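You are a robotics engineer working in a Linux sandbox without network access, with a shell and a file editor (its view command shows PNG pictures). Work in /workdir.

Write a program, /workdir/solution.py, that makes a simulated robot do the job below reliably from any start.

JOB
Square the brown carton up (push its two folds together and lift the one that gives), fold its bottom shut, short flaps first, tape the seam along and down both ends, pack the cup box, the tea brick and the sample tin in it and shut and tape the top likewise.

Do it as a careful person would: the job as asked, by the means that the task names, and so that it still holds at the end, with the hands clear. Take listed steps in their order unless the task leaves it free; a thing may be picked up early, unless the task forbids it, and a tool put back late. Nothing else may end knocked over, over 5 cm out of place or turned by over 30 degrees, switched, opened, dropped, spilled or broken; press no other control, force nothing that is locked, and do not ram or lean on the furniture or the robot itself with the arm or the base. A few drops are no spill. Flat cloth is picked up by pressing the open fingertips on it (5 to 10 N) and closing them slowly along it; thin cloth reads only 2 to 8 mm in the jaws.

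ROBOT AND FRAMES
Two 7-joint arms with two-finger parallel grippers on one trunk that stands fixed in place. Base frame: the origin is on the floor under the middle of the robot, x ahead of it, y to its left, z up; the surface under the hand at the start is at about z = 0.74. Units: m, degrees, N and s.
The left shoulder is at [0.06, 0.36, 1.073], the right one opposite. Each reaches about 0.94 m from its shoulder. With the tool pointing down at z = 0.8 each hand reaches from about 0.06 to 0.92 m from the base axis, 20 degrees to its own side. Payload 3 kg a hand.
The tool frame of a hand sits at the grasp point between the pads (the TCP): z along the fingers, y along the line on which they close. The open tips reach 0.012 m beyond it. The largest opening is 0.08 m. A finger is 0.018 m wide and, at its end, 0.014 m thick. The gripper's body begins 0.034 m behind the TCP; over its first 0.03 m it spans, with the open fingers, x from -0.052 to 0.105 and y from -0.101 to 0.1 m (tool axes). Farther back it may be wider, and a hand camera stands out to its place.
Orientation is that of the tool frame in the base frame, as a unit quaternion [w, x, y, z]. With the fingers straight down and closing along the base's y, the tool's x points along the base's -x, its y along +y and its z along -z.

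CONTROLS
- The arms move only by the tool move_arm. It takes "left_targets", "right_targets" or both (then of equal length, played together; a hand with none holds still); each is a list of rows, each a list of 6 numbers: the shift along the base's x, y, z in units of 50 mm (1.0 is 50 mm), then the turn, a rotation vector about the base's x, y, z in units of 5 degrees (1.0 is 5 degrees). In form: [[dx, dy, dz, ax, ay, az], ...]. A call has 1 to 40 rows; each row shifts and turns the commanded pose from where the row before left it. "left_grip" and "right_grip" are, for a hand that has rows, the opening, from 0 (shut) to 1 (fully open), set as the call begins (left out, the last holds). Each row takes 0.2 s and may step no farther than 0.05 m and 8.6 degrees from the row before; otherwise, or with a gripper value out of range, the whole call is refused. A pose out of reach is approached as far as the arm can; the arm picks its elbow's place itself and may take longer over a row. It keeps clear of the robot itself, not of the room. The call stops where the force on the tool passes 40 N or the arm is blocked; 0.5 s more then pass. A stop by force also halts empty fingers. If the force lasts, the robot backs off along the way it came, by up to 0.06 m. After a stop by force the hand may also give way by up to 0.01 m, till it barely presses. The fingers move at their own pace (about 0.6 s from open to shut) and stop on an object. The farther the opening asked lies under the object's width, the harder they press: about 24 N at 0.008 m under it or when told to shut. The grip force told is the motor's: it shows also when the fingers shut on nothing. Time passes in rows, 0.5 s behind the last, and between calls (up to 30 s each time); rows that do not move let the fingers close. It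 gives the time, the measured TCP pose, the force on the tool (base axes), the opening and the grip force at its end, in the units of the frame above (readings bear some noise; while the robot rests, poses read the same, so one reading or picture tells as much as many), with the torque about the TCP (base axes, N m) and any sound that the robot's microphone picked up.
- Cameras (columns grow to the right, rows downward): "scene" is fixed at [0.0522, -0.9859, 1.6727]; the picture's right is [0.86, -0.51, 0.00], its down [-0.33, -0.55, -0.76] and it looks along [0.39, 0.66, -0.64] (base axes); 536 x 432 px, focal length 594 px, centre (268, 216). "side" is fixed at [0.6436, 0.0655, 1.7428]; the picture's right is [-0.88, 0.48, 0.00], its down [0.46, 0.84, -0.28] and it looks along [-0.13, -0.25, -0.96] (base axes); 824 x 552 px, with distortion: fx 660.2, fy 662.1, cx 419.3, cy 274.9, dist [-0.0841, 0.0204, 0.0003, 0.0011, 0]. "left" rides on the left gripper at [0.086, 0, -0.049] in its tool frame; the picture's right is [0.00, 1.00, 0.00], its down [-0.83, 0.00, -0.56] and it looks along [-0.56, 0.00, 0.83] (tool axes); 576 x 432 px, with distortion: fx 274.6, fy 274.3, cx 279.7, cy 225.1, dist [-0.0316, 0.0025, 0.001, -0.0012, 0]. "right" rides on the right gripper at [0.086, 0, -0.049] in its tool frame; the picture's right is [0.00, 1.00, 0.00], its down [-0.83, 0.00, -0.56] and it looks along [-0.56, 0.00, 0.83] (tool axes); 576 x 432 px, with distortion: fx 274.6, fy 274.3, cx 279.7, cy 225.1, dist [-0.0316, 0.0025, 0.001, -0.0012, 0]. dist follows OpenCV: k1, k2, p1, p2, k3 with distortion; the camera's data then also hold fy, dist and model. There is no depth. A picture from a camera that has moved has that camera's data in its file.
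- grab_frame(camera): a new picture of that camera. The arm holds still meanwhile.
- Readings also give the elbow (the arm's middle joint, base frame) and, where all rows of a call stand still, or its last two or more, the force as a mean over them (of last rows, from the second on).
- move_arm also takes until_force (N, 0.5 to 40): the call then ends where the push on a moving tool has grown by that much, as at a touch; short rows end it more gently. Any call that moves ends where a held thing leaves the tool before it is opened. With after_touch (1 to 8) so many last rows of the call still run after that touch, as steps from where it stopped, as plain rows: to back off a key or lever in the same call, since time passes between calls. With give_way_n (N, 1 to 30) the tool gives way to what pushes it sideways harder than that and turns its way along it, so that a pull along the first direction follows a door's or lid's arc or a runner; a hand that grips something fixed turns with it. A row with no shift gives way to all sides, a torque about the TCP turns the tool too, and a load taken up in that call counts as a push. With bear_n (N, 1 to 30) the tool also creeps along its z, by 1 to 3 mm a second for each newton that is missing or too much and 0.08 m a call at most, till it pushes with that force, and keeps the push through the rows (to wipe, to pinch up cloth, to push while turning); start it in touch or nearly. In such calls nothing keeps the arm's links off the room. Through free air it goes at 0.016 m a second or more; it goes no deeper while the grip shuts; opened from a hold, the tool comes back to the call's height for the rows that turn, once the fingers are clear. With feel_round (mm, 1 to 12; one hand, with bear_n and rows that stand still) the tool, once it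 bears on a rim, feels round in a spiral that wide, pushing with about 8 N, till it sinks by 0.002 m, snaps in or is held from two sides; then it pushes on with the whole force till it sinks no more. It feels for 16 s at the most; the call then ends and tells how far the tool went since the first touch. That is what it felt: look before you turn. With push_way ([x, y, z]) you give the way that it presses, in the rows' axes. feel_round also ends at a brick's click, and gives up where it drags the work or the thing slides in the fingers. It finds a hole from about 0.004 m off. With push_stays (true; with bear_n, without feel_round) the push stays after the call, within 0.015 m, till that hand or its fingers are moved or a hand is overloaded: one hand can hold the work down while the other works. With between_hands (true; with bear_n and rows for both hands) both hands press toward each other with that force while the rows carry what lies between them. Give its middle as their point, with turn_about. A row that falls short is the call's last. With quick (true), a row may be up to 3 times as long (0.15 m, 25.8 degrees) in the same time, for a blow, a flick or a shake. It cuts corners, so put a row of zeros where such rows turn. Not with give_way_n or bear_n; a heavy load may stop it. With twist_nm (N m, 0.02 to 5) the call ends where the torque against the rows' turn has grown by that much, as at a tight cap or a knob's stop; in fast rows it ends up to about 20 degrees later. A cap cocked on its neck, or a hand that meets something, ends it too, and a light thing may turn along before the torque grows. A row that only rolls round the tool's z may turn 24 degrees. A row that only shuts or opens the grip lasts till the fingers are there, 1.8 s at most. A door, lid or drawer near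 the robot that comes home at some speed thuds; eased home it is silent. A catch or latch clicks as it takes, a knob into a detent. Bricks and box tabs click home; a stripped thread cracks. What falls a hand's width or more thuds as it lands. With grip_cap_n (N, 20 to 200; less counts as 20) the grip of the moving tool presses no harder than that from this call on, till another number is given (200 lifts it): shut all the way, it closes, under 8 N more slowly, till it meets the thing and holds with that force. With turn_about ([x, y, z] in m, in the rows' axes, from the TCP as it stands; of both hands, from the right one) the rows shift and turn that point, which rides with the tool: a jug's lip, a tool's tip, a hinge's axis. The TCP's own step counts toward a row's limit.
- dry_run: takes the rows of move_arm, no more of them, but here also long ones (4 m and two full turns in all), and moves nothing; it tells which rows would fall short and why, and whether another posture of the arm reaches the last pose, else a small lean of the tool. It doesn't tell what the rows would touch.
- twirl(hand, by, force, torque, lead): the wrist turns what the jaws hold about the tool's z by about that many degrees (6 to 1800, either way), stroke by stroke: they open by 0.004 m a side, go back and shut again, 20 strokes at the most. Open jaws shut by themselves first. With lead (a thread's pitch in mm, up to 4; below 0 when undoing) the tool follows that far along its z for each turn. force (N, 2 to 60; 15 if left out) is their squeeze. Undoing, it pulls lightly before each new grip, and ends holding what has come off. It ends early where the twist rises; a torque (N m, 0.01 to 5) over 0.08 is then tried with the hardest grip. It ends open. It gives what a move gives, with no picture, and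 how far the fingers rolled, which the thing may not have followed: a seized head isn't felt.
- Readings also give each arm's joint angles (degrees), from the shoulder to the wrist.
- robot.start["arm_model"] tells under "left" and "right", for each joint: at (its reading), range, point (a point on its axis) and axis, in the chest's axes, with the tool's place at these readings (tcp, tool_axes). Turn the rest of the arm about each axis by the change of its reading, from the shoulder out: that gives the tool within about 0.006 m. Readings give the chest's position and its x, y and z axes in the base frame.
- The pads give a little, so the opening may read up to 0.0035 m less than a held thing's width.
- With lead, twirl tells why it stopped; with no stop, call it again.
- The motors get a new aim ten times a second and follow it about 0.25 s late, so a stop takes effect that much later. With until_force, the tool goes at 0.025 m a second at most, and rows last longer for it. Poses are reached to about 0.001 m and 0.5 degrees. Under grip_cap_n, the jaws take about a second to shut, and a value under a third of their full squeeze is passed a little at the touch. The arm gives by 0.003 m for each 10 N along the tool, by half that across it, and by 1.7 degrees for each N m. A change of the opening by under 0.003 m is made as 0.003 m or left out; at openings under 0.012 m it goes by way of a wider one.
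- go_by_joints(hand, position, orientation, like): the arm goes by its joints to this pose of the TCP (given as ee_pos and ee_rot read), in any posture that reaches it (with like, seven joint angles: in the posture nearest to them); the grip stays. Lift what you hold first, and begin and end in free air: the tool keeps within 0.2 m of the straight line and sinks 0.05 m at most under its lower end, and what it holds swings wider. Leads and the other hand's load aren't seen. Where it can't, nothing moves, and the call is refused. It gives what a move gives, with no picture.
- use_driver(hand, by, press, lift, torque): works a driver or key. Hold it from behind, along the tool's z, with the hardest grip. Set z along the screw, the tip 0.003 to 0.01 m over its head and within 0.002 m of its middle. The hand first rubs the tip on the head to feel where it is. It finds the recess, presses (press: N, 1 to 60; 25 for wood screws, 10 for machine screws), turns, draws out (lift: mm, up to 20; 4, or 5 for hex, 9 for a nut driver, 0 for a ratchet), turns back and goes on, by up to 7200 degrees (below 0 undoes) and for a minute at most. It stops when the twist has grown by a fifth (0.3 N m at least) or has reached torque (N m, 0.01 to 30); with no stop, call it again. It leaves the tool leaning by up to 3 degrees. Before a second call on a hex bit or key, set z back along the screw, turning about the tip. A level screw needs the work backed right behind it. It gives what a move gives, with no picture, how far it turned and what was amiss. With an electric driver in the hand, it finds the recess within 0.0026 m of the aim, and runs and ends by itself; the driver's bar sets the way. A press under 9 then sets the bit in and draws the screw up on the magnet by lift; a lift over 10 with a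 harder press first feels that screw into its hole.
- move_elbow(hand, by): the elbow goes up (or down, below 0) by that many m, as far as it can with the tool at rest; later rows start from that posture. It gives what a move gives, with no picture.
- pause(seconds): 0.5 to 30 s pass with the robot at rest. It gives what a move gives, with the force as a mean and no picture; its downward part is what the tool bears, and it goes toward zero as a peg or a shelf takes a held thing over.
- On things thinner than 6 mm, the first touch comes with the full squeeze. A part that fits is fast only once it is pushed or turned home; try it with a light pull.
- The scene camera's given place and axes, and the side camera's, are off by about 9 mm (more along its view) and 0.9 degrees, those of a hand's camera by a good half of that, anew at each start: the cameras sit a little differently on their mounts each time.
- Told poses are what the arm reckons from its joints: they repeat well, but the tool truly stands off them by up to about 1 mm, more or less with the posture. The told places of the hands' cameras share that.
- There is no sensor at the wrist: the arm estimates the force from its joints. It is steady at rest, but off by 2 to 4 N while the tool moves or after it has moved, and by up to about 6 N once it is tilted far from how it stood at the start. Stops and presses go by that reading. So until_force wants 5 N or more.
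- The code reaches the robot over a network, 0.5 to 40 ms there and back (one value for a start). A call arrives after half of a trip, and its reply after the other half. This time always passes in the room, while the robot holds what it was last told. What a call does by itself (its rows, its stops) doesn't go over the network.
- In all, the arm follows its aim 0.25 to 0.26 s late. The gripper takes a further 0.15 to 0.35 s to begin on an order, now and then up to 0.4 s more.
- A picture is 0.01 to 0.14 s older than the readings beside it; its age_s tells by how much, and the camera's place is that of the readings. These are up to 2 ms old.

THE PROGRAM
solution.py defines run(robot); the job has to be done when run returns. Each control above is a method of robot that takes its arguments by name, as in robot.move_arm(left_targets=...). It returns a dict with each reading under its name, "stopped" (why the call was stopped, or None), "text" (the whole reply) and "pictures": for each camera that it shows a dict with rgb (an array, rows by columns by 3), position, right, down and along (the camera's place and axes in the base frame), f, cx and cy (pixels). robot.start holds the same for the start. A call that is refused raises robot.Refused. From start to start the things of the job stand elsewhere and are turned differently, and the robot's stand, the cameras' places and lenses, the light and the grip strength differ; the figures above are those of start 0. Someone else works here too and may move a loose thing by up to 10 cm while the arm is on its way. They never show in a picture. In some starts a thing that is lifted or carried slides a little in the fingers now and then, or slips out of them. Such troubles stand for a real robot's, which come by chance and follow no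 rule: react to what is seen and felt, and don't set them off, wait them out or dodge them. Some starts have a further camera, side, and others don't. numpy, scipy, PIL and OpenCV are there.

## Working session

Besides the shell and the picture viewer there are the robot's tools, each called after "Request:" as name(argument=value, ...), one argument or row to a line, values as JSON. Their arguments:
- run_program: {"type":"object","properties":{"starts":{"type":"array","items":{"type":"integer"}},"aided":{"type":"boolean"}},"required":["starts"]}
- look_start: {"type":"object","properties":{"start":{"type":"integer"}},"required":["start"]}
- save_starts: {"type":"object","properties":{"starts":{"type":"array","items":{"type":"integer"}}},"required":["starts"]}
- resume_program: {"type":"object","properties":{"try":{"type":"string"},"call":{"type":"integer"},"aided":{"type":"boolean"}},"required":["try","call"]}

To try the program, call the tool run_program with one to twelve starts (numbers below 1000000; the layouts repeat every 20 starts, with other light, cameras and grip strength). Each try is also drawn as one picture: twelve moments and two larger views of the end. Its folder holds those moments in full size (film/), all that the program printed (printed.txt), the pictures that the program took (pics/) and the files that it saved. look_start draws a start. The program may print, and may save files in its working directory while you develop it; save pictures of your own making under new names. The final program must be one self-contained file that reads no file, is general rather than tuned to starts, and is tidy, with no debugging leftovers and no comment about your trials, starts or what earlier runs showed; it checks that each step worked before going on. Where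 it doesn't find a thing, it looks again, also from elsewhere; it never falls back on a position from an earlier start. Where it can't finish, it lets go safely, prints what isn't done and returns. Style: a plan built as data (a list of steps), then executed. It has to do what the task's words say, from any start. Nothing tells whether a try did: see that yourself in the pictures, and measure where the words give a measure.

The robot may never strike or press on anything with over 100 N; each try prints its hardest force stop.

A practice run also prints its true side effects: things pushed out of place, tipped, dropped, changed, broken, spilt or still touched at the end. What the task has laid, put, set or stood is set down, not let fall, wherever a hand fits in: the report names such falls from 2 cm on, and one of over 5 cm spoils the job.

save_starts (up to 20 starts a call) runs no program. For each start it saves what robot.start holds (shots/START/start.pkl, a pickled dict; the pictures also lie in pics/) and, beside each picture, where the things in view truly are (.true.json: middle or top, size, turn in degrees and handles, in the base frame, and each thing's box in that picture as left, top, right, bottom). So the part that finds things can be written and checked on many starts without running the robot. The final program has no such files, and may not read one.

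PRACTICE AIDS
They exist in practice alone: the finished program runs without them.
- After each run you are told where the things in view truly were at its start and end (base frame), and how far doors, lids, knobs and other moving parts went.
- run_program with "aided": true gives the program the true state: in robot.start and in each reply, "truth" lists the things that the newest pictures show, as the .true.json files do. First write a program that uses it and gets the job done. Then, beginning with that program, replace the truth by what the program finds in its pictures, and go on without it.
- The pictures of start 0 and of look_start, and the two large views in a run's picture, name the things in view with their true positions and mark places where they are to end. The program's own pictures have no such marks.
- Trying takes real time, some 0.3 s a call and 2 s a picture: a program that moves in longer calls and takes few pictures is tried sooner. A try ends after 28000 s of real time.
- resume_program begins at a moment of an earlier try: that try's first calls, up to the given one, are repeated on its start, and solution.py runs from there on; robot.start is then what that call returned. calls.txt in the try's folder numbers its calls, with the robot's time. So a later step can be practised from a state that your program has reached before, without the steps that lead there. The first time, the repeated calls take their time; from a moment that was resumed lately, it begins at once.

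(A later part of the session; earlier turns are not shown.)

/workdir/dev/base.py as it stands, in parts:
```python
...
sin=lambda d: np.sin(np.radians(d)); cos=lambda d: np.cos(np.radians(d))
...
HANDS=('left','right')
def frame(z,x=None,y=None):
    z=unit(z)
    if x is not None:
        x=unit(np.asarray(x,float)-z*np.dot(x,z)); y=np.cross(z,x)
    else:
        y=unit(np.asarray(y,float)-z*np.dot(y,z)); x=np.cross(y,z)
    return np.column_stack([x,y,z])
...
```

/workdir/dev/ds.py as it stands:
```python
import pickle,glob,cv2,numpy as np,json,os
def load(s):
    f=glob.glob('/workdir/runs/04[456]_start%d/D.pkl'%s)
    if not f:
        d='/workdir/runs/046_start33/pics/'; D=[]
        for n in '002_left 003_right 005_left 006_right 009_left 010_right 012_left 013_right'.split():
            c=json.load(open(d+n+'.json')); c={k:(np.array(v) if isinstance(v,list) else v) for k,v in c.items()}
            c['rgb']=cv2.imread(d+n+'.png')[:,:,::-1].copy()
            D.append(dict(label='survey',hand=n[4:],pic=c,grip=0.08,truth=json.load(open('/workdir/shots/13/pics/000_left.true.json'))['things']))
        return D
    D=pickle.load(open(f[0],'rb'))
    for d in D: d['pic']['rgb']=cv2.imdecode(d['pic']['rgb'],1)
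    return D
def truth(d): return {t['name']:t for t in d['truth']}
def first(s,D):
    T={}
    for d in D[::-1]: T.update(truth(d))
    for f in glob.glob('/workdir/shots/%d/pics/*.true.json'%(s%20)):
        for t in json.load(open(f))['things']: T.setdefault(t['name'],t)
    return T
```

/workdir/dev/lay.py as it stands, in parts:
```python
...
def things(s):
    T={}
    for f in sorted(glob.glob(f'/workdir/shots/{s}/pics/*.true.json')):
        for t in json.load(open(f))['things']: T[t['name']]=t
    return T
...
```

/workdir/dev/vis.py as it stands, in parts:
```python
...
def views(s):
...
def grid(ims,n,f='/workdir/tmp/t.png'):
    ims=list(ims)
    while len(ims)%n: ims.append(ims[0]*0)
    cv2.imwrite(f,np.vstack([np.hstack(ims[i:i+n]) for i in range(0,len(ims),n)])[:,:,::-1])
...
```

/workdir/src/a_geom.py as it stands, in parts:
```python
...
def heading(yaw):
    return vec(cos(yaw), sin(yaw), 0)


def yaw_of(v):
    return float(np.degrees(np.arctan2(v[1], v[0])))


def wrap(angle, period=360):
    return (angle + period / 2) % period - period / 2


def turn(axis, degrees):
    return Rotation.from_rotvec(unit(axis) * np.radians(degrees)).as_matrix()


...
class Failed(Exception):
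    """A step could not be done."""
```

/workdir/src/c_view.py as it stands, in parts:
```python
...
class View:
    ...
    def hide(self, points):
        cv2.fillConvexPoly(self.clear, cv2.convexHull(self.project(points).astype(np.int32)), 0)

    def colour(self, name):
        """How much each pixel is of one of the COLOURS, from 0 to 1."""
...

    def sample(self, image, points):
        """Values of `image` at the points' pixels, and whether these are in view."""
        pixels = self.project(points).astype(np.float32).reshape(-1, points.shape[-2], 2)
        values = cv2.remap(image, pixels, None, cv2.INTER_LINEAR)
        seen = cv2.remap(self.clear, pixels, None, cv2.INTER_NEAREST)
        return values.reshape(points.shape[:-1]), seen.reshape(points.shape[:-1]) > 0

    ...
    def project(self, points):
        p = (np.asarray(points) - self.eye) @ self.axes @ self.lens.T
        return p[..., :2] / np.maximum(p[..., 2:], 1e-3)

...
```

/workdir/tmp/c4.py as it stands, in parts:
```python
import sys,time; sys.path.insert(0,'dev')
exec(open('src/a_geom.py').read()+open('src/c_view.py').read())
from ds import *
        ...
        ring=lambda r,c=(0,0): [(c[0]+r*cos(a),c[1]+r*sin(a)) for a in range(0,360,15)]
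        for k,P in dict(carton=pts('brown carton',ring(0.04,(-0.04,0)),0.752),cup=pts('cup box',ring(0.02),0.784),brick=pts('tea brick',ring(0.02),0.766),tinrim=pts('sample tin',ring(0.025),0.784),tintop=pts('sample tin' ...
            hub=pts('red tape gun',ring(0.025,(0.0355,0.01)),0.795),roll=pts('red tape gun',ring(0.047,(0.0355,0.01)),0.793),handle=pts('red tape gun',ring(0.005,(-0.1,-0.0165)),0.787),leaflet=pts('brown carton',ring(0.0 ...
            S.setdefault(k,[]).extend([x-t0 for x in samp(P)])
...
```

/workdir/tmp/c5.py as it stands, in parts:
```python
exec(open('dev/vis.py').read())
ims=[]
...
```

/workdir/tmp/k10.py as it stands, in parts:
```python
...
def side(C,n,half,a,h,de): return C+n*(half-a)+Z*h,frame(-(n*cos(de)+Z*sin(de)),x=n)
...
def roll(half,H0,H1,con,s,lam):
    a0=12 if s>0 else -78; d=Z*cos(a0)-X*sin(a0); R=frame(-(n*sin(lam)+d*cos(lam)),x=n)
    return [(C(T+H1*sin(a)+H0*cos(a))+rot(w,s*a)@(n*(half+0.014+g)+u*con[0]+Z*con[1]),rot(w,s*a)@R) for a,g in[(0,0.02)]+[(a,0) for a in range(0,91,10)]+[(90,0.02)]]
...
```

View /workdir/tmp/t.png

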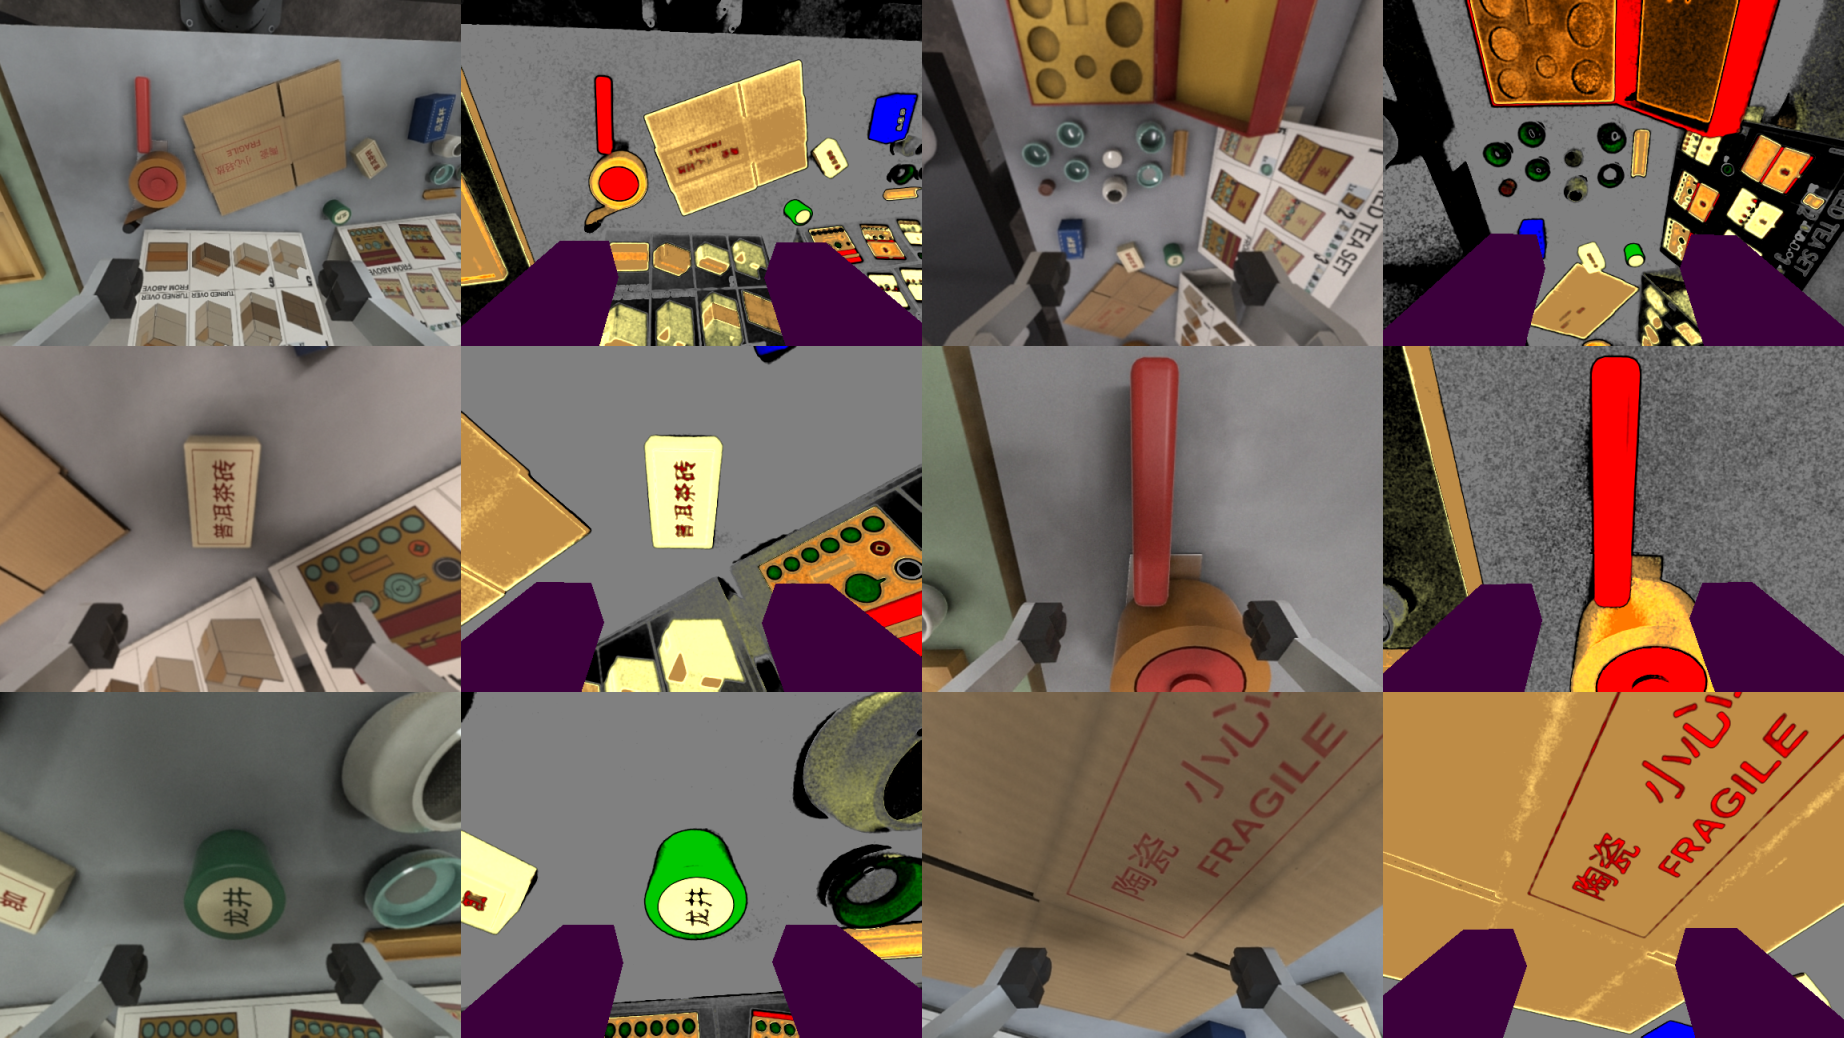

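```bash
cd /workdir; cat > src/d_find.py <<'E'
# ----------------------------------------------------------------------------- shapes of things

LENGTH, WIDTH = 0.204, 0.144        # of the carton, between the middles of its walls
WALL, FLAP, CARD = 0.111, 0.071, 0.0035
FLAT_ENDS = (-0.172, 0.172)         # of the flat carton, from its middle toward the fold that gives
GOODS = {'sample tin': (0.055, 0.055, 0.044), 'cup box': (0.1, 0.054, 0.044), 'tea brick': (0.09, 0.052, 0.026)}
GUN_ROLL = vec(-0.106, 0.0605, 0)   # the gun's frame: roller at 0, x toward the nose, y up in use


def block(xs, ys, zs):
    return np.array(list(itertools.product(xs, ys, zs)), float)


def cylinder(radius, zs, centre=(0, 0)):
    return np.array([(centre[0] + radius * cos(a), centre[1] + radius * sin(a), z)
                     for a in range(0, 360, 15) for z in zs])


@dataclass
class Thing:
    """Something on the table. `form(*joints)` lists its convex parts, in its own frame."""
    form: callable
    colours: tuple
    period: int = 360               # its looks repeat after this turn
    joints: tuple = ()
    slack: tuple = ()               # how far each joint may be from its expected value
    x: float = 0.0
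    y: float = 0.0
    yaw: float = 0.0
    quality: float = 0.0

    @property
    def place(self):
        return vec(self.x, self.y, TABLE)

    def parts(self):
        rot = turn(Z, self.yaw)
        return [part @ rot.T + self.place for part in self.form(*self.joints)]

    def moved(self, place, yaw):
        return replace(self, x=place[0], y=place[1], yaw=yaw)


def flat_carton():
    half = WALL / 2 + FLAP
    return Thing(lambda: [block(FLAT_ENDS, (-half, half), (0.002, 0.011))], ('card',), 180)


def good(name, size):
    """One of the goods, lying so that it has this length, width and height."""
    length, width, height = size
    if name != 'sample tin':
        body = block((-length / 2, length / 2), (-width / 2, width / 2), (0, height))
    elif length == width:
        body = cylinder(width / 2, (0, height))
    else:
        body = cylinder(height / 2, (-width / 2, width / 2)) @ turn(X, 90).T + Z * height / 2
    colours = {'sample tin': ('green', 'cream'), 'cup box': ('blue',), 'tea brick': ('cream',)}[name]
    return Thing(lambda: [body], colours, 180)


def gun(side=1):
    """The red parts of the tape gun, handle and hub. With side -1 it lies on its other side."""
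    parts = [block((-0.295, -0.168), (0.024, 0.044), (0.014, 0.044)),
             cylinder(0.036, (0.055,), GUN_ROLL)]
    return Thing(lambda: [part * (1, side, 1) for part in parts], ('red',))


# ------------------------------------------------------------------------------- finding things

CELL = 0.004
GRID = np.dstack(np.meshgrid(np.arange(0.12, 0.96, CELL), np.arange(-0.9, 0.7, CELL), indexing='ij'))


def paint(shape, polygons, origin):
    """A map of that shape on which the convex hulls of the polygons are set."""
    image = np.zeros(shape, np.uint8)
    for points in polygons:
        cells = (np.asarray(points)[:, :2] - origin)[:, ::-1] / CELL
        cv2.fillConvexPoly(image, cv2.convexHull(np.round(cells * 8).astype(np.int32)), 1, shift=3)
    return image


def plan_view(views, images, z):
    """The mean of the views' images on the level plane at z, and how many of them see each cell."""
    samples = [view.sample(image, np.insert(GRID, 2, z, axis=2)) for view, image in zip(views, images)]
    count = sum(seen.astype(np.float32) for _, seen in samples)
    return sum(values * seen for values, seen in samples) / np.maximum(count, 1), count


def guesses(views, masks, thing, allowed, count=3):
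    """The likeliest poses of the thing, by matching its ground plan to the views."""
    heights = np.vstack(thing.form(*thing.joints))[:, 2]
    seen, _ = plan_view(views, masks, TABLE + min(heights.max(), 0.05))
    reach = int(np.linalg.norm(np.vstack(thing.form(*thing.joints))[:, :2], axis=1).max() / CELL) + 6
    best, best_yaw = np.full(seen.shape, -1.0), np.zeros(seen.shape)
    for yaw in range(0, thing.period, 6):
        inside = paint((2 * reach + 1,) * 2, thing.moved((0, 0), yaw).parts(), -reach * CELL)
        around = cv2.dilate(inside, np.ones((9, 9), np.uint8)) - inside
        kernel = inside / inside.sum() - 0.6 * around / around.sum()
        score = cv2.filter2D(seen, -1, kernel, borderType=cv2.BORDER_CONSTANT)
        best_yaw[score > best] = yaw
        best = np.maximum(best, score)
    best[~allowed] = -1
    poses = []
    while len(poses) < count and best.max() > 0.15:
        cell = np.unravel_index(best.argmax(), best.shape)
        poses.append(thing.moved(GRID[cell], best_yaw[cell]))
        best[np.linalg.norm(GRID - GRID[cell], axis=2) < 0.025] = -1
    return poses


def outline(view, parts):
    """Points on the silhouette, as weights on the parts' corners, and its outward normals there."""
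    corners = view.project(np.vstack(parts))
    starts = np.cumsum([0] + [len(part) for part in parts])
    hulls = [a + cv2.convexHull(corners[a:b].astype(np.float32), returnPoints=False).ravel()
             for a, b in zip(starts, starts[1:])]
    weights, normals = [], []
    for hull in hulls:
        others = [corners[other].astype(np.float32) for other in hulls if other is not hull]
        for a, b in zip(hull, np.roll(hull, -1)):
            edge = corners[b] - corners[a]
            normal = vec(edge[1], -edge[0]) / (np.linalg.norm(edge) + 1e-9)
            count = int(min(np.linalg.norm(edge) / 6 + 0.7, 40))
            for share in (np.arange(count) + 0.5) / max(count, 1):
                beyond = tuple(corners[a] + share * edge + 3 * normal)
                if all(cv2.pointPolygonTest(other, beyond, False) < 0 for other in others):
                    row = np.zeros(len(corners))
                    row[a], row[b] = 1 - share, share
                    weights.append(row)
                    normals.append(normal)
    return np.reshape(weights, (-1, len(corners))), np.reshape(normals, (-1, 2))


def edges(view, mask, parts, reach):
    """For the silhouette's points in view: weights, normals, the nearest edge's pixel, its contrast."""
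    weights, normals = outline(view, parts)
    pixels = view.project(weights @ np.vstack(parts))
    offsets = np.arange(-reach - 3, reach + 4)
    probes = (pixels[:, None] + normals[:, None] * offsets[:, None]).astype(np.float32)
    if not len(probes):
        return weights, normals, pixels, np.zeros(0)
    profile = cv2.remap(mask, probes, None, cv2.INTER_LINEAR)
    in_view = cv2.remap(view.clear, probes, None, cv2.INTER_NEAREST)[:, reach:reach + 7].all(axis=1)
    windows = np.lib.stride_tricks.sliding_window_view(profile, 7, axis=1)
    contrast = (windows[..., :3] - windows[..., 4:]).mean(axis=2)
    pick = np.argmax(contrast - 0.2 * np.abs(offsets[3:-3]) / reach, axis=1)
    rows = np.arange(len(pick))
    falls = np.maximum(-np.diff(windows[rows, pick], axis=1), 0)
    offset = pick - reach + falls @ np.arange(-2.5, 3) / (falls.sum(axis=1) + 1e-6)
    found = pixels + normals * offset[:, None]
    return weights[in_view], normals[in_view], found[in_view], contrast[rows, pick][in_view]


def fit(views, masks, thing):
    """Draws the thing's silhouette onto the edges in the views; its quality is the share that lies on one."""
    start = np.r_[thing.x, thing.y, thing.yaw, thing.joints]
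    scale = np.r_[0.03, 0.03, 15, thing.slack]

    def posed(change):
        x, y, yaw, *joints = start + change * scale
        return replace(thing, x=x, y=y, yaw=yaw, joints=tuple(joints))

    def misses(change, matches):
        corners = np.vstack(posed(change).parts())
        return np.concatenate([((view.project(weights @ corners) - found) * normals).sum(axis=1)
                               for view, (weights, normals, found, _) in zip(views, matches)])

    change = np.zeros(len(start))
    for reach in (20, 14, 9, 5, 3):
        matches = [edges(view, mask, posed(change).parts(), reach) for view, mask in zip(views, masks)]
        strong = np.concatenate([contrast for *_, contrast in matches]) > 0.35
        if strong.sum() < 8:
            return replace(thing, quality=0)
        change = optimize.least_squares(lambda c: np.r_[misses(c, matches)[strong], 2 * c], change,
                                        loss='soft_l1', f_scale=reach / 5, max_nfev=8).x
    on_edge = strong & (np.abs(misses(change, matches)) < 2.5)
    return replace(posed(change), quality=on_edge.sum() / (len(on_edge) + 5))


def locate(views, variants, allowed):
    """The variant and pose that suit the views best, with its origin on an allowed cell; or None."""
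    masks = [np.max([view.colour(name) for name in variants[0].colours], axis=0) for view in views]
    fits = [fit(views, masks, guess) for thing in variants for guess in guesses(views, masks, thing, allowed)]
    return max(fits, key=lambda thing: thing.quality, default=None)


E
cat >> dev/vis.py <<'E'
def draw(v,things,col=(0,255,255)):
    im=v.rgb.copy()
    for t in things:
        if t is None: continue
        P=t.parts(); w,n=outline(v,P)
        for p in v.project(w@np.vstack(P)): cv2.circle(im,tuple(np.round(p*8).astype(int)),8,col,-1,shift=3)
    return im
def tpose(T,n):
    t=T[n]; c=vec(*t['centre']); y=t['yaw']
    if n=='brown carton': c=c+heading(y)*0.07
    if n=='red tape gun': c=c-turn(Z,y)@vec(-0.1415,0.0505,0)
    return c,y
def err(th,T,n):
    if th is None: return np.full(4,99.)
    c,y=tpose(T,n); d=turn(Z,-y)@(th.place-c)
    return np.r_[d[:2]*1000,0 if n=='sample tin' else wrap(th.yaw-y,th.period),th.quality*100]
E
cat > tmp/c6.py <<'E'
exec(open('dev/vis.py').read())
ALL=np.ones(GRID.shape[:2],bool)
for s in range(20,40):
    D=views(s); T=first(s,D); V=[d['v'] for d in D[:8]]; t0=time.time(); out=''
    for n,var in [('brown carton',[flat_carton()]),('red tape gun',[gun()])]+[(k,[good(k,z)]) for k,z in GOODS.items()]:
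        th=locate(V,var,ALL)
        out+=' '+str(err(th,T,n).round(1)) if n in T else ' [%.3f %.3f]'%(th.x,th.y)
    print(s,out.replace('  ',' ').replace('  ',' '),'%.1f'%(time.time()-t0))
E
python3 tmp/c6.py
```

```text
20  [-1. 2.1 0.4 75.5] [ 2.4 0.4 0.6 94.7] [-0.6 0.3 0. 96.9] [-0.6 -0.8 2.3 94.7] [ 0.8 -0.4 0.1 94.8] 2.3
21  [-0.2 1.2 -0.2 71. ] [ 1.1 0.7 0.2 98.1] [-0.9 1.2 0. 96.9] [ 0.1 -0.6 -0.1 88.1] [-0. -0.4 -0.3 94. ] 2.2
22  [-1.3 0.2 -0.7 67.2] [-0.8 0.2 0.2 94.8] [-1.8 -1.4 0. 90.1] [-1.2 0.8 -0.4 88.6] [ 1.4 2.9 0.2 88.1] 2.2
23  [ 4. 1. -0.4 73.7] [ 0.8 -0.2 0.3 97. ] [-0.9 -1.5 0. 96.6] [ 0.1 0.1 0.7 89.7] [ 1.4 -0.2 -1.1 85.6] 2.2
24  [ 3.4 -0.9 0. 71.4] [-1.2 0.4 0.2 93.5] [-0.9 -1.4 0. 94.8] [ 0.1 1.1 1.1 86.3] [-1.2 -2. -0.6 89.3] 2.1
25  [ 1.5 1.6 -0.1 72.3] [ 2.6 0.1 0.6 94.6] [-1.5 0.6 0. 91.2] [-0.3 -0.5 -0.2 86.5] [-1.2 -0.5 0.3 88.8] 1.9
26  [ 2.6 -0.2 0.5 76.1] [ 2.8 2.4 0.9 94.1] [ 1.1 -2.3 0. 94.1] [ 0.9 -1.1 0.6 87.4] [ 0.4 0.5 -0.5 97.1] 2.0
27  [ 1.2 1.5 0.1 75.6] [ 2.1 0.3 0.8 97.4] [ 0.6 0. 0. 96.9] [-0.2 0.2 -0.8 95.7] [-0. 0.2 0.2 96.7] 2.0
28  [ 1.5 1.1 0.5 70.2] [ 1.1 -1.8 -0.2 96.4] [ 0.6 0. 0. 94.2] [ 0.8 -0.4 -0.5 94. ] [-0.4 -1.2 -0.2 83.1] 1.8
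29  [ 0.8 -0. -0.3 76.6] [ 1.6 0.7 0.3 97.3] [-1.8 1. 0. 95.2] [-1.1 -1.3 0.5 96.8] [ 2.6 0.9 0.3 96.7] 1.8
30  [ 0.8 0.4 0.3 73.8] [ 0.5 -0.9 0.1 93.3] [-0.5 -0.1 0. 96.8] [-0.9 -0.8 -0.4 96.6] [-0. -0.8 -0. 94.1] 1.8
31  [-1.4 -0.1 -0.4 62.4] [ 0. -0.2 -0.2 89.7] [-0.8 -0.5 0. 95.7] [-0.6 -0.1 0.2 78.5] [-0.6 -0.3 -1. 93.6] 1.8
32  [ 1.9 -1.9 0.1 82.5] [ 0.5 0.4 0.3 95.9] [-166.9 -107.9 0. 52.2] [-0.1 -0.8 1. 90.8] [ 0.3 1.3 0.5 95.9] 1.8
33  [-0.1 0.2 -0.2 75.1] [0.609 -0.670] [ 0.8 0.7 0. 97.6] [-1.2 0.8 0.4 97.1] [ 0.2 0.1 0.3 96.8] 1.8
34  [-1.2 1. -0.3 73. ] [ 2. -0. 0.4 96.9] [ 0.4 0.3 0. 93.7] [-0.2 0.8 0.9 80.8] [ 0.3 0.7 -0.1 97.2] 1.8
35  [ 0.7 1.9 -0.4 68.7] [ 2.8 0.7 0.4 97.2] [-0.8 -0.1 0. 95.3] [ 0.8 0. 0.3 93.2] [-1.3 -0.7 -0. 97.3] 1.8
36  [-1.3 1.6 0.4 78.5] [ 1.4 -1.3 -0. 94.9] [ 0.1 -2.1 0. 93.4] [-0.9 0.2 -0.3 97.1] [ 1.6 -0.8 -0.1 94. ] 1.9
37  [ 2.5 1.4 0.2 73. ] [-0.4 0.5 0.1 95.3] [-0.1 -1.1 0. 90.7] [-0.2 -0.8 -1.1 88.4] [-1.7 1.9 0.3 94.9] 2.0
38  [ 1.6 0.6 0. 66.4] [ 0.9 0.7 0.5 93.7] [-1.3 -1.4 0. 95.3] [ 0.6 -0.9 -1.1 76.6] [-0.3 -1. -0.4 96.8] 2.3
39  [-0.1 -0.6 0. 71. ] [ 0.9 -0.5 0.4 96.4] [743.1 10.7 0. 29.6] [ 1.1 1. -0.2 87.8] [-1.4 -1.3 0.5 93. ] 2.2
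```

```bash
cd /workdir; python3 - <<'E'
s=open('src/d_find.py').read()
s=s.replace('''    masks = [np.max([view.colour(name) for name in variants[0].colours], axis=0) for view in views]
''','''    masks = [view.mask(variants[0].colours) for view in views]
''')
open('src/d_find.py','w').write(s)
s=open('src/c_view.py').read()
s=s.replace('''    def sample(self''','''    def mask(self, colours):
        """Where the first of these colours is, and the others close by it."""
        main = self.colour(colours[0])
        near = cv2.dilate(main, np.ones((21, 21), np.uint8))
        return np.max([main] + [np.minimum(self.colour(name), near) for name in colours[1:]], axis=0)

    def sample(self''')
open('src/c_view.py','w').write(s)
E
cat > tmp/c7.py <<'E'
exec(open('dev/vis.py').read())
ALL=np.ones(GRID.shape[:2],bool)
half=WALL/2+FLAP
def fform(a,b,c,d,h,w,zc,za):
    sl=lambda P: P+np.outer(np.interp(P[:,0],[-0.172,-0.03,0.172],[za,0.011,zc])*(P[:,2]>0.005),Z)-np.outer(P[:,2]*(P[:,2]>0.005),Z)
    return [sl(block((a,b),(-w,w),(0.002,0.011))),sl(block((c,d),(-h,h),(0.002,0.011)))]
def gform(a,b,r,zh,z0,z1,w):
    return [block((a,b),(0.034-w,0.034+w),(z0,z1)),cylinder(r,(zh,),GUN_ROLL)]
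R=[];G=[]; ims=[]
for s in range(20,40):
    if s==33: continue
    D=views(s); T=first(s,D)
    V=[d['v'] for d in D[:8]+D[16:]]
    c,y=tpose(T,'brown carton')
    th=Thing(fform,('card',),180,(-0.172,0.172,-0.168,0.168,half,0.0555,0.008,0.008),(0.003,0.003,0.003,0.003,0.003,0.003,0.003,0.003),c[0],c[1],y)
    th=fit(V,[v.mask(th.colours) for v in V],th); e=err(th,T,'brown carton'); j=np.array(th.joints)*1000; j[:4]+=e[0]; R.append(np.r_[j,e])
    if s==28: ims+=[draw(v,[th]) for v in (V[3],V[8])]
    V=[d['v'] for d in D[:8]+D[14:16]]
    c,y=tpose(T,'red tape gun')
    th=Thing(gform,('red',),360,(-0.295,-0.168,0.036,0.055,0.014,0.044,0.01),(0.003,)*7,c[0],c[1],y)
    th=fit(V,[v.mask(th.colours) for v in V],th); e=err(th,T,'red tape gun'); G.append(np.r_[np.array(th.joints)*1000,e])
    if s==28: ims+=[draw(v,[th]) for v in V[8:]]
for a in (R,G): print(np.median(a,0)); print(np.std(a,0))
grid(ims,2)
E
python3 tmp/c7.py
```

```text
[-169.5  169.5 -167.6  167.   125.1   55.5   14.     7.1   -0.3    0.5    0.1   97.1]
[0.7 0.9 0.6 0.7 0.5 1.5 1.7 0.8 0.5 0.9 0.3 3.5]
[-294.8 -165.1   36.3   54.3   16.7   43.6   10.6    0.6   -0.1    0.1   96.1]
[0.9 0.7 0.2 0.6 1.5 1.2 0.1 1.  0.8 0.3 1.1]
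```

View /workdir/tmp/t.png

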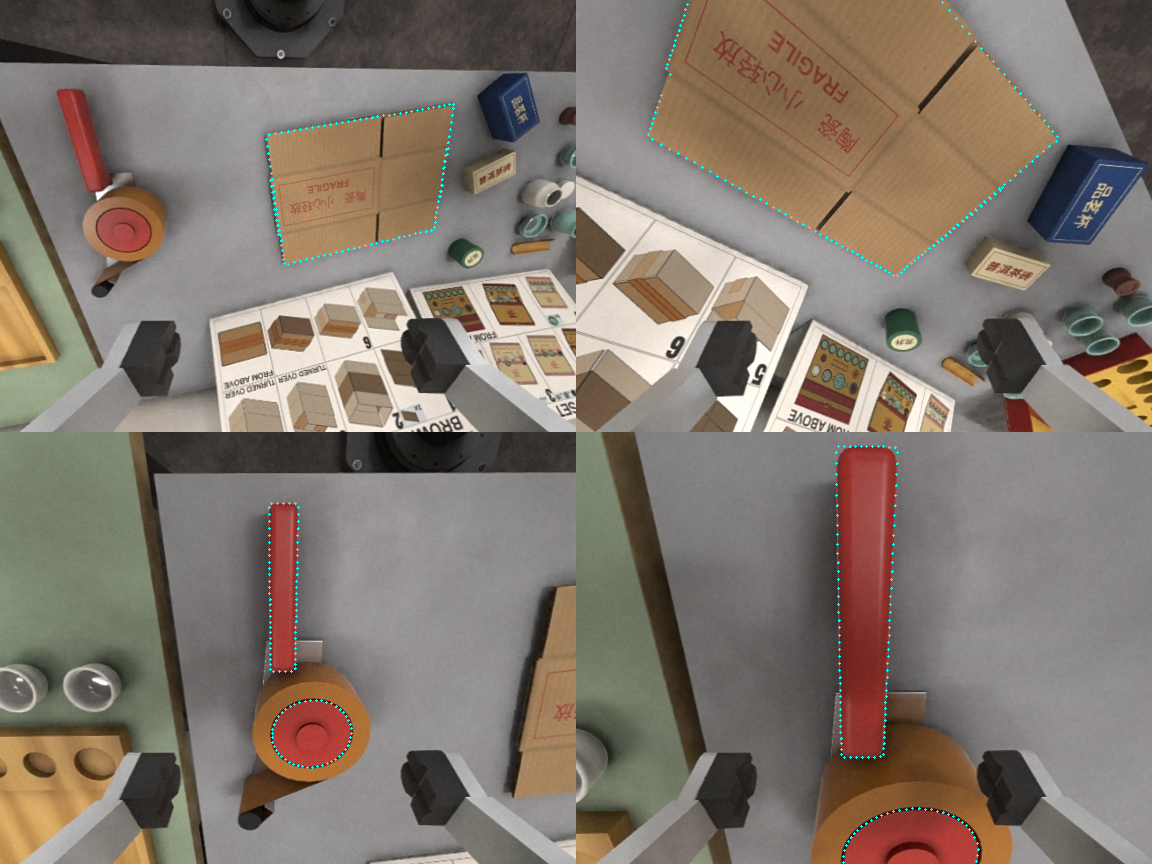

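```bash
cd /workdir; python3 - <<'E'
s=open('src/d_find.py').read()
s=s.replace('''FLAT_ENDS = (-0.172, 0.172)         # of the flat carton, from its middle toward the fold that gives
''','')
s=s.replace('''    half = WALL / 2 + FLAP
    return Thing(lambda: [block(FLAT_ENDS, (-half, half), (0.002, 0.011))], ('card',), 180)
''','''    """The flat carton. Its x points to the fold that gives, its y to the top flaps."""
    parts = [block((-0.1695, 0.1695), (-0.0555, 0.0555), (0.002, 0.011)),
             block((-0.1673, 0.1673), (-0.125, 0.125), (0.002, 0.011))]
    for part in parts:
        part[1::2, 2] += 0.02 * part[1::2, 0]
    return Thing(lambda: parts, ('card',), 180)
''')
s=s.replace('''block((-0.295, -0.168), (0.024, 0.044), (0.014, 0.044)),
             cylinder(0.036, (0.055,), GUN_ROLL)]
    return Thing(lambda: [part * (1, side, 1) for part in parts], ('red',))
''','''block((-0.294, -0.165), (0.0234, 0.0446), (0.0165, 0.0435)), cylinder(0.0363, (0.0543,), GUN_ROLL)]
    rest = np.vstack([cylinder(0.056, (0, 0.058), GUN_ROLL), cylinder(0.014, (0, 0.058)),
                      block((-0.18, -0.01), (0.015, 0.04), (0, 0.058))])
    return Thing(lambda: [part * (1, side, 1) for part in parts], ('red',), bulk=(rest * (1, side, 1),))
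''')
s=s.replace('''    x: float = 0.0
    y: float''','''    bulk: tuple = ()                # further parts, which are not of its colours
    x: float = 0.0
    y: float''')
s=s.replace('''    def parts(self):
        rot = turn(Z, self.yaw)
        return [part @ rot.T + self.place for part in self.form(*self.joints)]
''','''    def parts(self, whole=False):
        rot = turn(Z, self.yaw)
        return [part @ rot.T + self.place for part in [*self.form(*self.joints), *(self.bulk if whole else ())]]
''')
s+='''def printed_end_first(views, flat):
    """The flat carton, turned so that its x points to the end that bears the red print."""
    spots = np.dstack(np.meshgrid(np.arange(0, 0.15, 0.002), np.arange(-0.03, 0.03, 0.002), 0.012)).reshape(1, -1, 3)

    def redness(yaw):
        samples = [view.sample(view.tint.sum(axis=2), spots @ turn(Z, yaw).T + flat.place) for view in views]
        values = np.concatenate([values[seen] for values, seen in samples])
        return np.percentile(values, 93) - np.median(values) if len(values) > 300 else 0.06

    return replace(flat, yaw=wrap(max((flat.yaw, flat.yaw + 180), key=redness)))


def bare_table(views, things):
    """The cells of the table that are empty but for these things."""
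    looks = []
    for view in views:
        slope = np.hypot(*np.gradient(cv2.GaussianBlur(view.light, (0, 0), 1.0)))
        looks.append(cv2.GaussianBlur(view.colour('table'), (0, 0), 1.0) * np.clip(2 - slope / 0.03, 0, 1))
        for part in [part for thing in things for part in thing.parts(whole=True)]:
            middle = part.mean(axis=0)
            view.hide(part + 0.008 * np.sign(part - middle))
    bare, count = plan_view(views, looks, TABLE)
    covered = paint(bare.shape, [part for thing in things for part in thing.parts(whole=True)], GRID[0, 0])
    covered = ndimage.binary_dilation(covered, iterations=4)
    bare = ndimage.binary_opening((bare > 0.55) & (count > 0) | covered, np.ones((5, 5)))
    labels, _ = ndimage.label(bare)
    return labels == np.bincount(labels[bare]).argmax()


'''
open('src/d_find.py','w').write(s)
E
cat > tmp/c6.py <<'E'
exec(open('dev/vis.py').read())
ALL=np.ones(GRID.shape[:2],bool); ims=[]; W={}
for s in range(20,40):
    D=views(s); T=first(s,D); V=[d['v'] for d in D[:8]]; t0=time.time(); out=''; th={}
    for n,var in [('brown carton',[flat_carton()]),('red tape gun',[gun(),gun(-1)])]+[(k,[good(k,z)]) for k,z in GOODS.items()]:
        th[n]=locate(V,var,ALL)
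    c=printed_end_first(V,th['brown carton']); c=th['brown carton']=fit(V,[v.mask(c.colours) for v in V],c)
    E=np.array([err(th[n],T,n) for n in th if n in T]); print(s,np.abs(E[:,:2]).max(1),E[:,3].round(),'%.1f'%wrap(c.yaw-T['brown carton']['yaw']))
    im=np.dstack([plan_view(V,[v.rgb[...,k].astype(np.float32) for v in V],TABLE)[0] for k in range(3)])
    free=bare_table(V,list(th.values()))
    edge=free&~ndimage.binary_erosion(free); im[edge]=(0,255,0)
    ims.append(im[::-1,::-1].astype(np.uint8)); W[s]=(free,{k:(t.x,t.y,t.yaw) for k,t in th.items()},ims[-1])
pickle.dump(W,open('tmp/maps.pkl','wb'))
grid(ims,4)
E
python3 tmp/c6.py
```

```text
20 [2.3 1.8 0.5 0.8 0.8] [97. 94. 96. 95. 95.] 0.6
21 [0.6 0.6 1.1 0.6 0.4] [99. 98. 97. 88. 94.] 0.0
22 [0.7 1.3 1.8 1.2 2.9] [81. 94. 89. 89. 88.] -0.6
23 [1.  0.4 1.6 0.1 1.4] [97. 97. 98. 90. 86.] -0.4
24 [1.4 1.6 1.4 1.1 2. ] [94. 94. 95. 86. 89.] -0.1
25 [0.9 2.1 1.4 0.5 1.2] [97. 94. 91. 87. 89.] 0.1
26 [0.7 2.3 2.3 1.1 0.5] [97. 93. 94. 87. 97.] 0.5
27 [0.9 1.6 0.6 0.2 0.2] [98. 96. 97. 96. 97.] 0.2
28 [0.8 2.2 0.5 0.8 1.2] [99. 96. 94. 94. 83.] 0.3
29 [0.4 0.8 1.8 1.3 2.6] [99. 97. 97. 97. 97.] -0.3
30 [1.2 1.8 0.9 0.9 0.8] [98. 93. 97. 97. 94.] 0.3
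31 [0.2 0.9 0.6 0.6 0.6] [92. 91. 94. 79. 94.] -0.2
32 [1.8 0.2 1.3 0.8 1.3] [99. 96. 95. 91. 96.] -0.1
33 [1.  0.7 1.2 0.2] [99. 98. 97. 97.] 0.0
34 [1.3 1.4 0.3 0.8 0.7] [99. 97. 94. 81. 97.] -0.2
35 [1.1 2.2 0.6 0.8 1.3] [99. 98. 90. 93. 97.] -0.3
36 [1.3 1.6 2.1 0.9 1.6] [99. 95. 93. 97. 94.] 0.4
37 [0.9 1.  0.7 0.8 1.9] [97. 95. 92. 88. 95.] 0.2
38 [1.1 0.5 1.5 0.9 1. ] [98. 92. 95. 77. 97.] 0.2
39 [1.  0.7 1.4 1.1 1.4] [99. 95. 88. 88. 93.] 0.1
```

View /workdir/tmp/t.png

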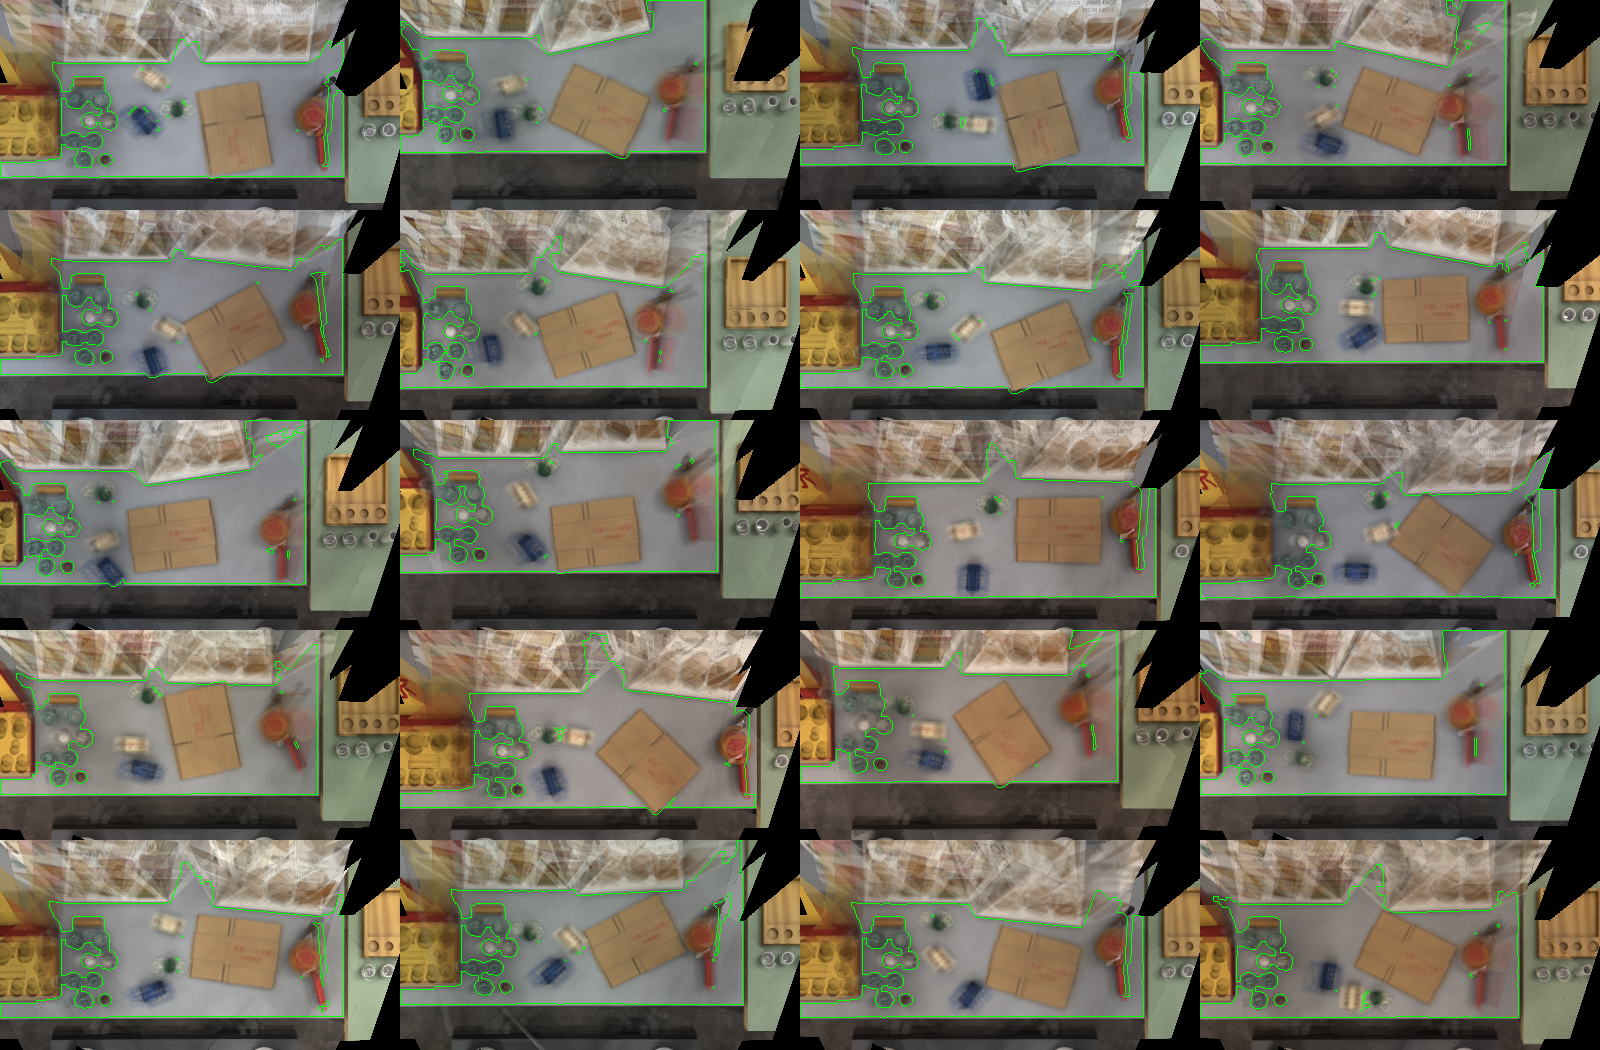

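```bash
cd /workdir
cat > src/b_arms.py <<'E'
# ---------------------------------------------------------------------------------------- arms


class Slipped(Failed):
    """What a hand held has left it."""


class Arms:
    """Moves the hands through poses (place, rotation matrix) and keeps the latest readings."""

    def __init__(self, robot):
        self.robot = robot
        self.reply = robot.start
        self.aim = {hand: self.pose(hand) for hand in HANDS}
        self.sounds = []

    def pose(self, hand):
        w, *xyz = self.reply[hand + '_ee_rot']
        return vec(*self.reply[hand + '_ee_pos']), Rotation.from_quat([*xyz, w]).as_matrix()

    def force(self, hand):
        return vec(*self.reply[hand + '_wrist_force'])

    def opening(self, hand):
        return self.reply[hand + '_grip_width']

    def note(self, reply):
        self.reply = reply
        self.sounds.append(str(reply.get('heard') or ''))

    def rows(self, paths, step, swing):
        """The rows for move_arm that lead each hand through its poses, in step with the other."""
        rows = {hand: [] for hand in paths}
        for poses in zip(*paths.values()):
            legs = {}
            for hand, (place, rot) in zip(paths, poses):
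                last_place, last_rot = self.aim[hand]
                legs[hand] = place - last_place, Rotation.from_matrix(rot @ last_rot.T).as_rotvec(degrees=True)
                self.aim[hand] = place, rot
            count = max(max(np.linalg.norm(shift) / step, np.linalg.norm(spin) / swing) for shift, spin in legs.values())
            count = max(1, int(np.ceil(count - 1e-6)))
            for hand, (shift, spin) in legs.items():
                rows[hand] += [(np.r_[shift / 0.05, spin / 5] / count).tolist()] * count
        return rows

    def move(self, paths, grip=None, step=0.04, swing=7.5, **options):
        """Moves along `paths` ({hand: poses}). Tells whether the move ended at a touch that was asked for."""
        rows = self.rows(paths, step, swing)
        if grip is not None:
            options.update({hand + '_grip': float(np.clip(grip / 0.08, 0, 1)) for hand in paths})
        for first in range(0, max(map(len, rows.values())), 40):
            self.note(self.robot.move_arm(**{hand + '_targets': part[first:first + 40] for hand, part in rows.items()},
                                          **options))
            if self.reply['stopped']:
                break
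        stopped = self.reply['stopped'] or ''
        astray = []
        for hand in paths:
            (place, rot), (aim_place, aim_rot) = self.pose(hand), self.aim[hand]
            off = np.linalg.norm(place - aim_place) + 0.1 * Rotation.from_matrix(rot @ aim_rot.T).magnitude()
            if stopped or 'bear_n' in options:
                self.aim[hand] = place, rot
            elif off > 0.008 + np.linalg.norm(self.force(hand)) / 1500:
                self.aim[hand] = place, rot
                astray.append(hand)
        if 'left the' in stopped:
            raise Slipped(stopped)
        if astray or (stopped and 'until_force' not in options):
            raise Failed(stopped or f'the {astray[0]} hand fell short of its aim')
        return bool(stopped)

    def both(self, pose_of, waypoints, **options):
        """Moves both hands; pose_of(side, *waypoint) is a hand's pose, with side 1 left and -1 right."""
        return self.move({hand: [pose_of(SIDE[hand], *point) for point in waypoints] for hand in HANDS}, **options)

    def go(self, hand, place, rot=None, **options):
        return self.move({hand: [(place, self.aim[hand][1] if rot is None else rot)]}, **options)

    def shift(self, hand, offset, **options):
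        return self.go(hand, self.aim[hand][0] + offset, **options)

    def grip(self, hand, opening, **options):
        self.move({hand: [self.aim[hand]] * 3}, grip=opening, **options)

    def bear(self, hand, force, way, rows=16):
        """Lets the hand creep along `way` till it presses with that force."""
        self.move({hand: [self.aim[hand]] * rows}, bear_n=force, push_way=way.tolist())

    def wait(self, seconds):
        self.note(self.robot.pause(seconds=seconds))

    def relax(self, hand):
        """Brings the elbow back upright, if it has wandered, with the hand staying where it is."""
        joints = self.reply[hand + '_joint angles']
        if abs(joints[2]) < 15 and abs(joints[4]) < 45:
            return
        place, rot = self.aim[hand]
        x, y, z, w = Rotation.from_matrix(rot).as_quat().tolist()
        swing = -SIDE[hand] * yaw_of(place - vec(0.06, 0.36 * SIDE[hand], 0))
        roll = wrap(swing + SIDE[hand] * yaw_of(-rot[:, 0]) + 45) - 45
        try:
            self.note(self.robot.go_by_joints(hand=hand, position=place.tolist(), orientation=[w, x, y, z],
                                              like=[swing, 5, 0, 105, 0, 65, roll]))
        except self.robot.Refused:
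            return
        self.aim[hand] = self.pose(hand)


E
python3 - <<'E'
import pickle,numpy as np
D=pickle.load(open('/workdir/runs/046_start34/D.pkl','rb'))
for d in D: 
    R=d['R']; sg=1 if d['hand']=='left' else -1; p=d['pos']
    sw=-sg*np.degrees(np.arctan2(p[1]-0.36*sg,p[0]-0.06)); print(d['hand'][0],d['q'].round(),round(sw),round(sw+sg*np.degrees(np.arctan2(-R[1,0],-R[0,0]))))
E
grep -h -i "left the\|slip" runs/0[23]*/printed.txt | sort | uniq -c | head -5; cat dev/col.py | head -40
```

```text
l [ -1. -29.  -7. 129.  -1.  94.  -7.] -9 -10
r [  1. -30.  -9. 129.  -2.  94.  -7.] -9 -10
l [  8. -32.   6. 139.  16.  80.   8.] 21 20
r [ 10. -33.   4. 139.  15.  79.   9.] 21 20
l [ 14. -24. -15. 134. -12.  64. -85.] -5 -95
r [ 16. -25. -17. 134. -13.  65. -85.] -5 -95
l [  23.  -10.  -13.  121.  -18.   62. -118.] 5 -130
r [  25.  -11.  -15.  121.  -18.   62. -118.] 5 -130
l [ 28.  -3.  -2. 153.  -0.  30. -78.] 27 -78
l [ 28.  10.  -1. 152.   0.  18. -78.] 27 -78
l [ 19.  14.   2. 133.  -0.  33. -72.] 21 -72
l [ 19.  24.   2. 132.  -1.  24. -72.] 21 -73
l [  5.  21.   3. 119.  -2.  40.  12.] 8 11
l [  5.  29.   3. 119.  -2.  32.  12.] 8 11
r [ -4.  10.  -3. 124.  -5.  60. -14.] -9 -18
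r [ -4.  23.  -3. 125.  -4.  46. -14.] -9 -19
r [ 26.   6.   1. 126.  -0.  49. -17.] 28 -17
r [ 28.  26.  -1. 128.   1.  26. -18.] 27 -18
      1   STOP stopped in row 5 (left hand): the held thing left the tool; the commanded pose is now the measured one
      1   STOP stopped in row 6 (right hand): the held thing left the tool; the commanded pose is now the measured one
def boxpts(x0,x1,y0,y1,z0,z1,d=0.012):
    g=[np.linspace(a,b,int(abs(b-a)/d)+2) for a,b in((x0,x1),(y0,y1),(z0,z1))]
    P=np.stack(np.meshgrid(*g,indexing='ij'),-1); m=np.ones(P.shape[:3],bool); m[1:-1,1:-1,1:-1]=False
    return P[m]
BODY=np.vstack([boxpts(-.022,.022,-.101,.101,-.06,-.037),boxpts(-.03,.03,-.101,.101,-.1,-.06),boxpts(-.052,-.02,-.017,.017,-.078,-.047),
    boxpts(.068,.105,-.017,.017,-.068,-.034),boxpts(.03,.07,-.008,.008,-.095,-.06),
    np.array([[.046*np.cos(a),.046*np.sin(a),z] for a in np.arange(0,6.28,.3) for z in(-.105,-.12,-.14,-.16)])])
def fingerpts(w):
    return np.vstack([boxpts(-.009,.009,s*w/2,s*(w/2+.014),-.012,.012,.007) for s in(1,-1)]+[boxpts(-.0105,.0105,s*w/2,s*(w/2+.026),-.037,-.022,.007) for s in(1,-1)])
def spheres(h,q):
    p,R,P,W=ARM[h].fk(q); z=R[:,2]; S=[]
    for t in(.17,.21,.25): S.append((*(p-z*t),.052))
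    S.append((*P[5],.06))
    e=P[5]-W[4]*0.384*np.sign(np.dot(W[4],P[5]-P[3]))
    side=W[5]*(1 if h=='right' else -1)
    for t in np.linspace(0,1,7): S.append((*(P[5]+(e-P[5])*t),.06))
    S.append((*P[3],.07))
    for t in np.linspace(0,1,4): S.append((*(P[0]+(P[2]-P[0])*t),.07))
    return np.array(S)
def sdbox(P,c,R,half):
    d=np.abs((P-c)@R)-half
    return np.linalg.norm(np.maximum(d,0),axis=1)+np.minimum(d.max(1),0)
def leaf(P,x0):
    d=(x0-P[:,0])*sin(55)+(P[:,2]-T)*cos(55)
    return np.maximum(d,P[:,2]-T-0.265)
def armarm(ql,qr):
    o=[]
    for h,q in(('left',ql),('right',qr)):
        p,R,_,_=ARM[h].fk(q); B=BODY[::3]@R.T+p
        o.append(np.vstack([np.c_[B,np.zeros(len(B))],spheres(h,q)]))
    a,b=o
    return (np.linalg.norm(a[:,None,:3]-b[None,:,:3],axis=2)-a[:,None,3]-b[None,:,3]).min()
def solve(h,p,R,q=None):
    """elbow-up ik reached from above"""
    arm=ARM[h]
    if q is not None: return arm.ik(p,R,q,it=25)
    best=None; sg=1 if h=='right' else -1; az=np.degrees(np.arctan2(sg*p[1]+0.36,p[0]-0.06))
    for q7 in(-150,-45,60):
        for q5 in(-50,50):
            q,e=arm.ik(p,R,np.radians([az,10,0,115,q5,55,q7]),it=60)
```

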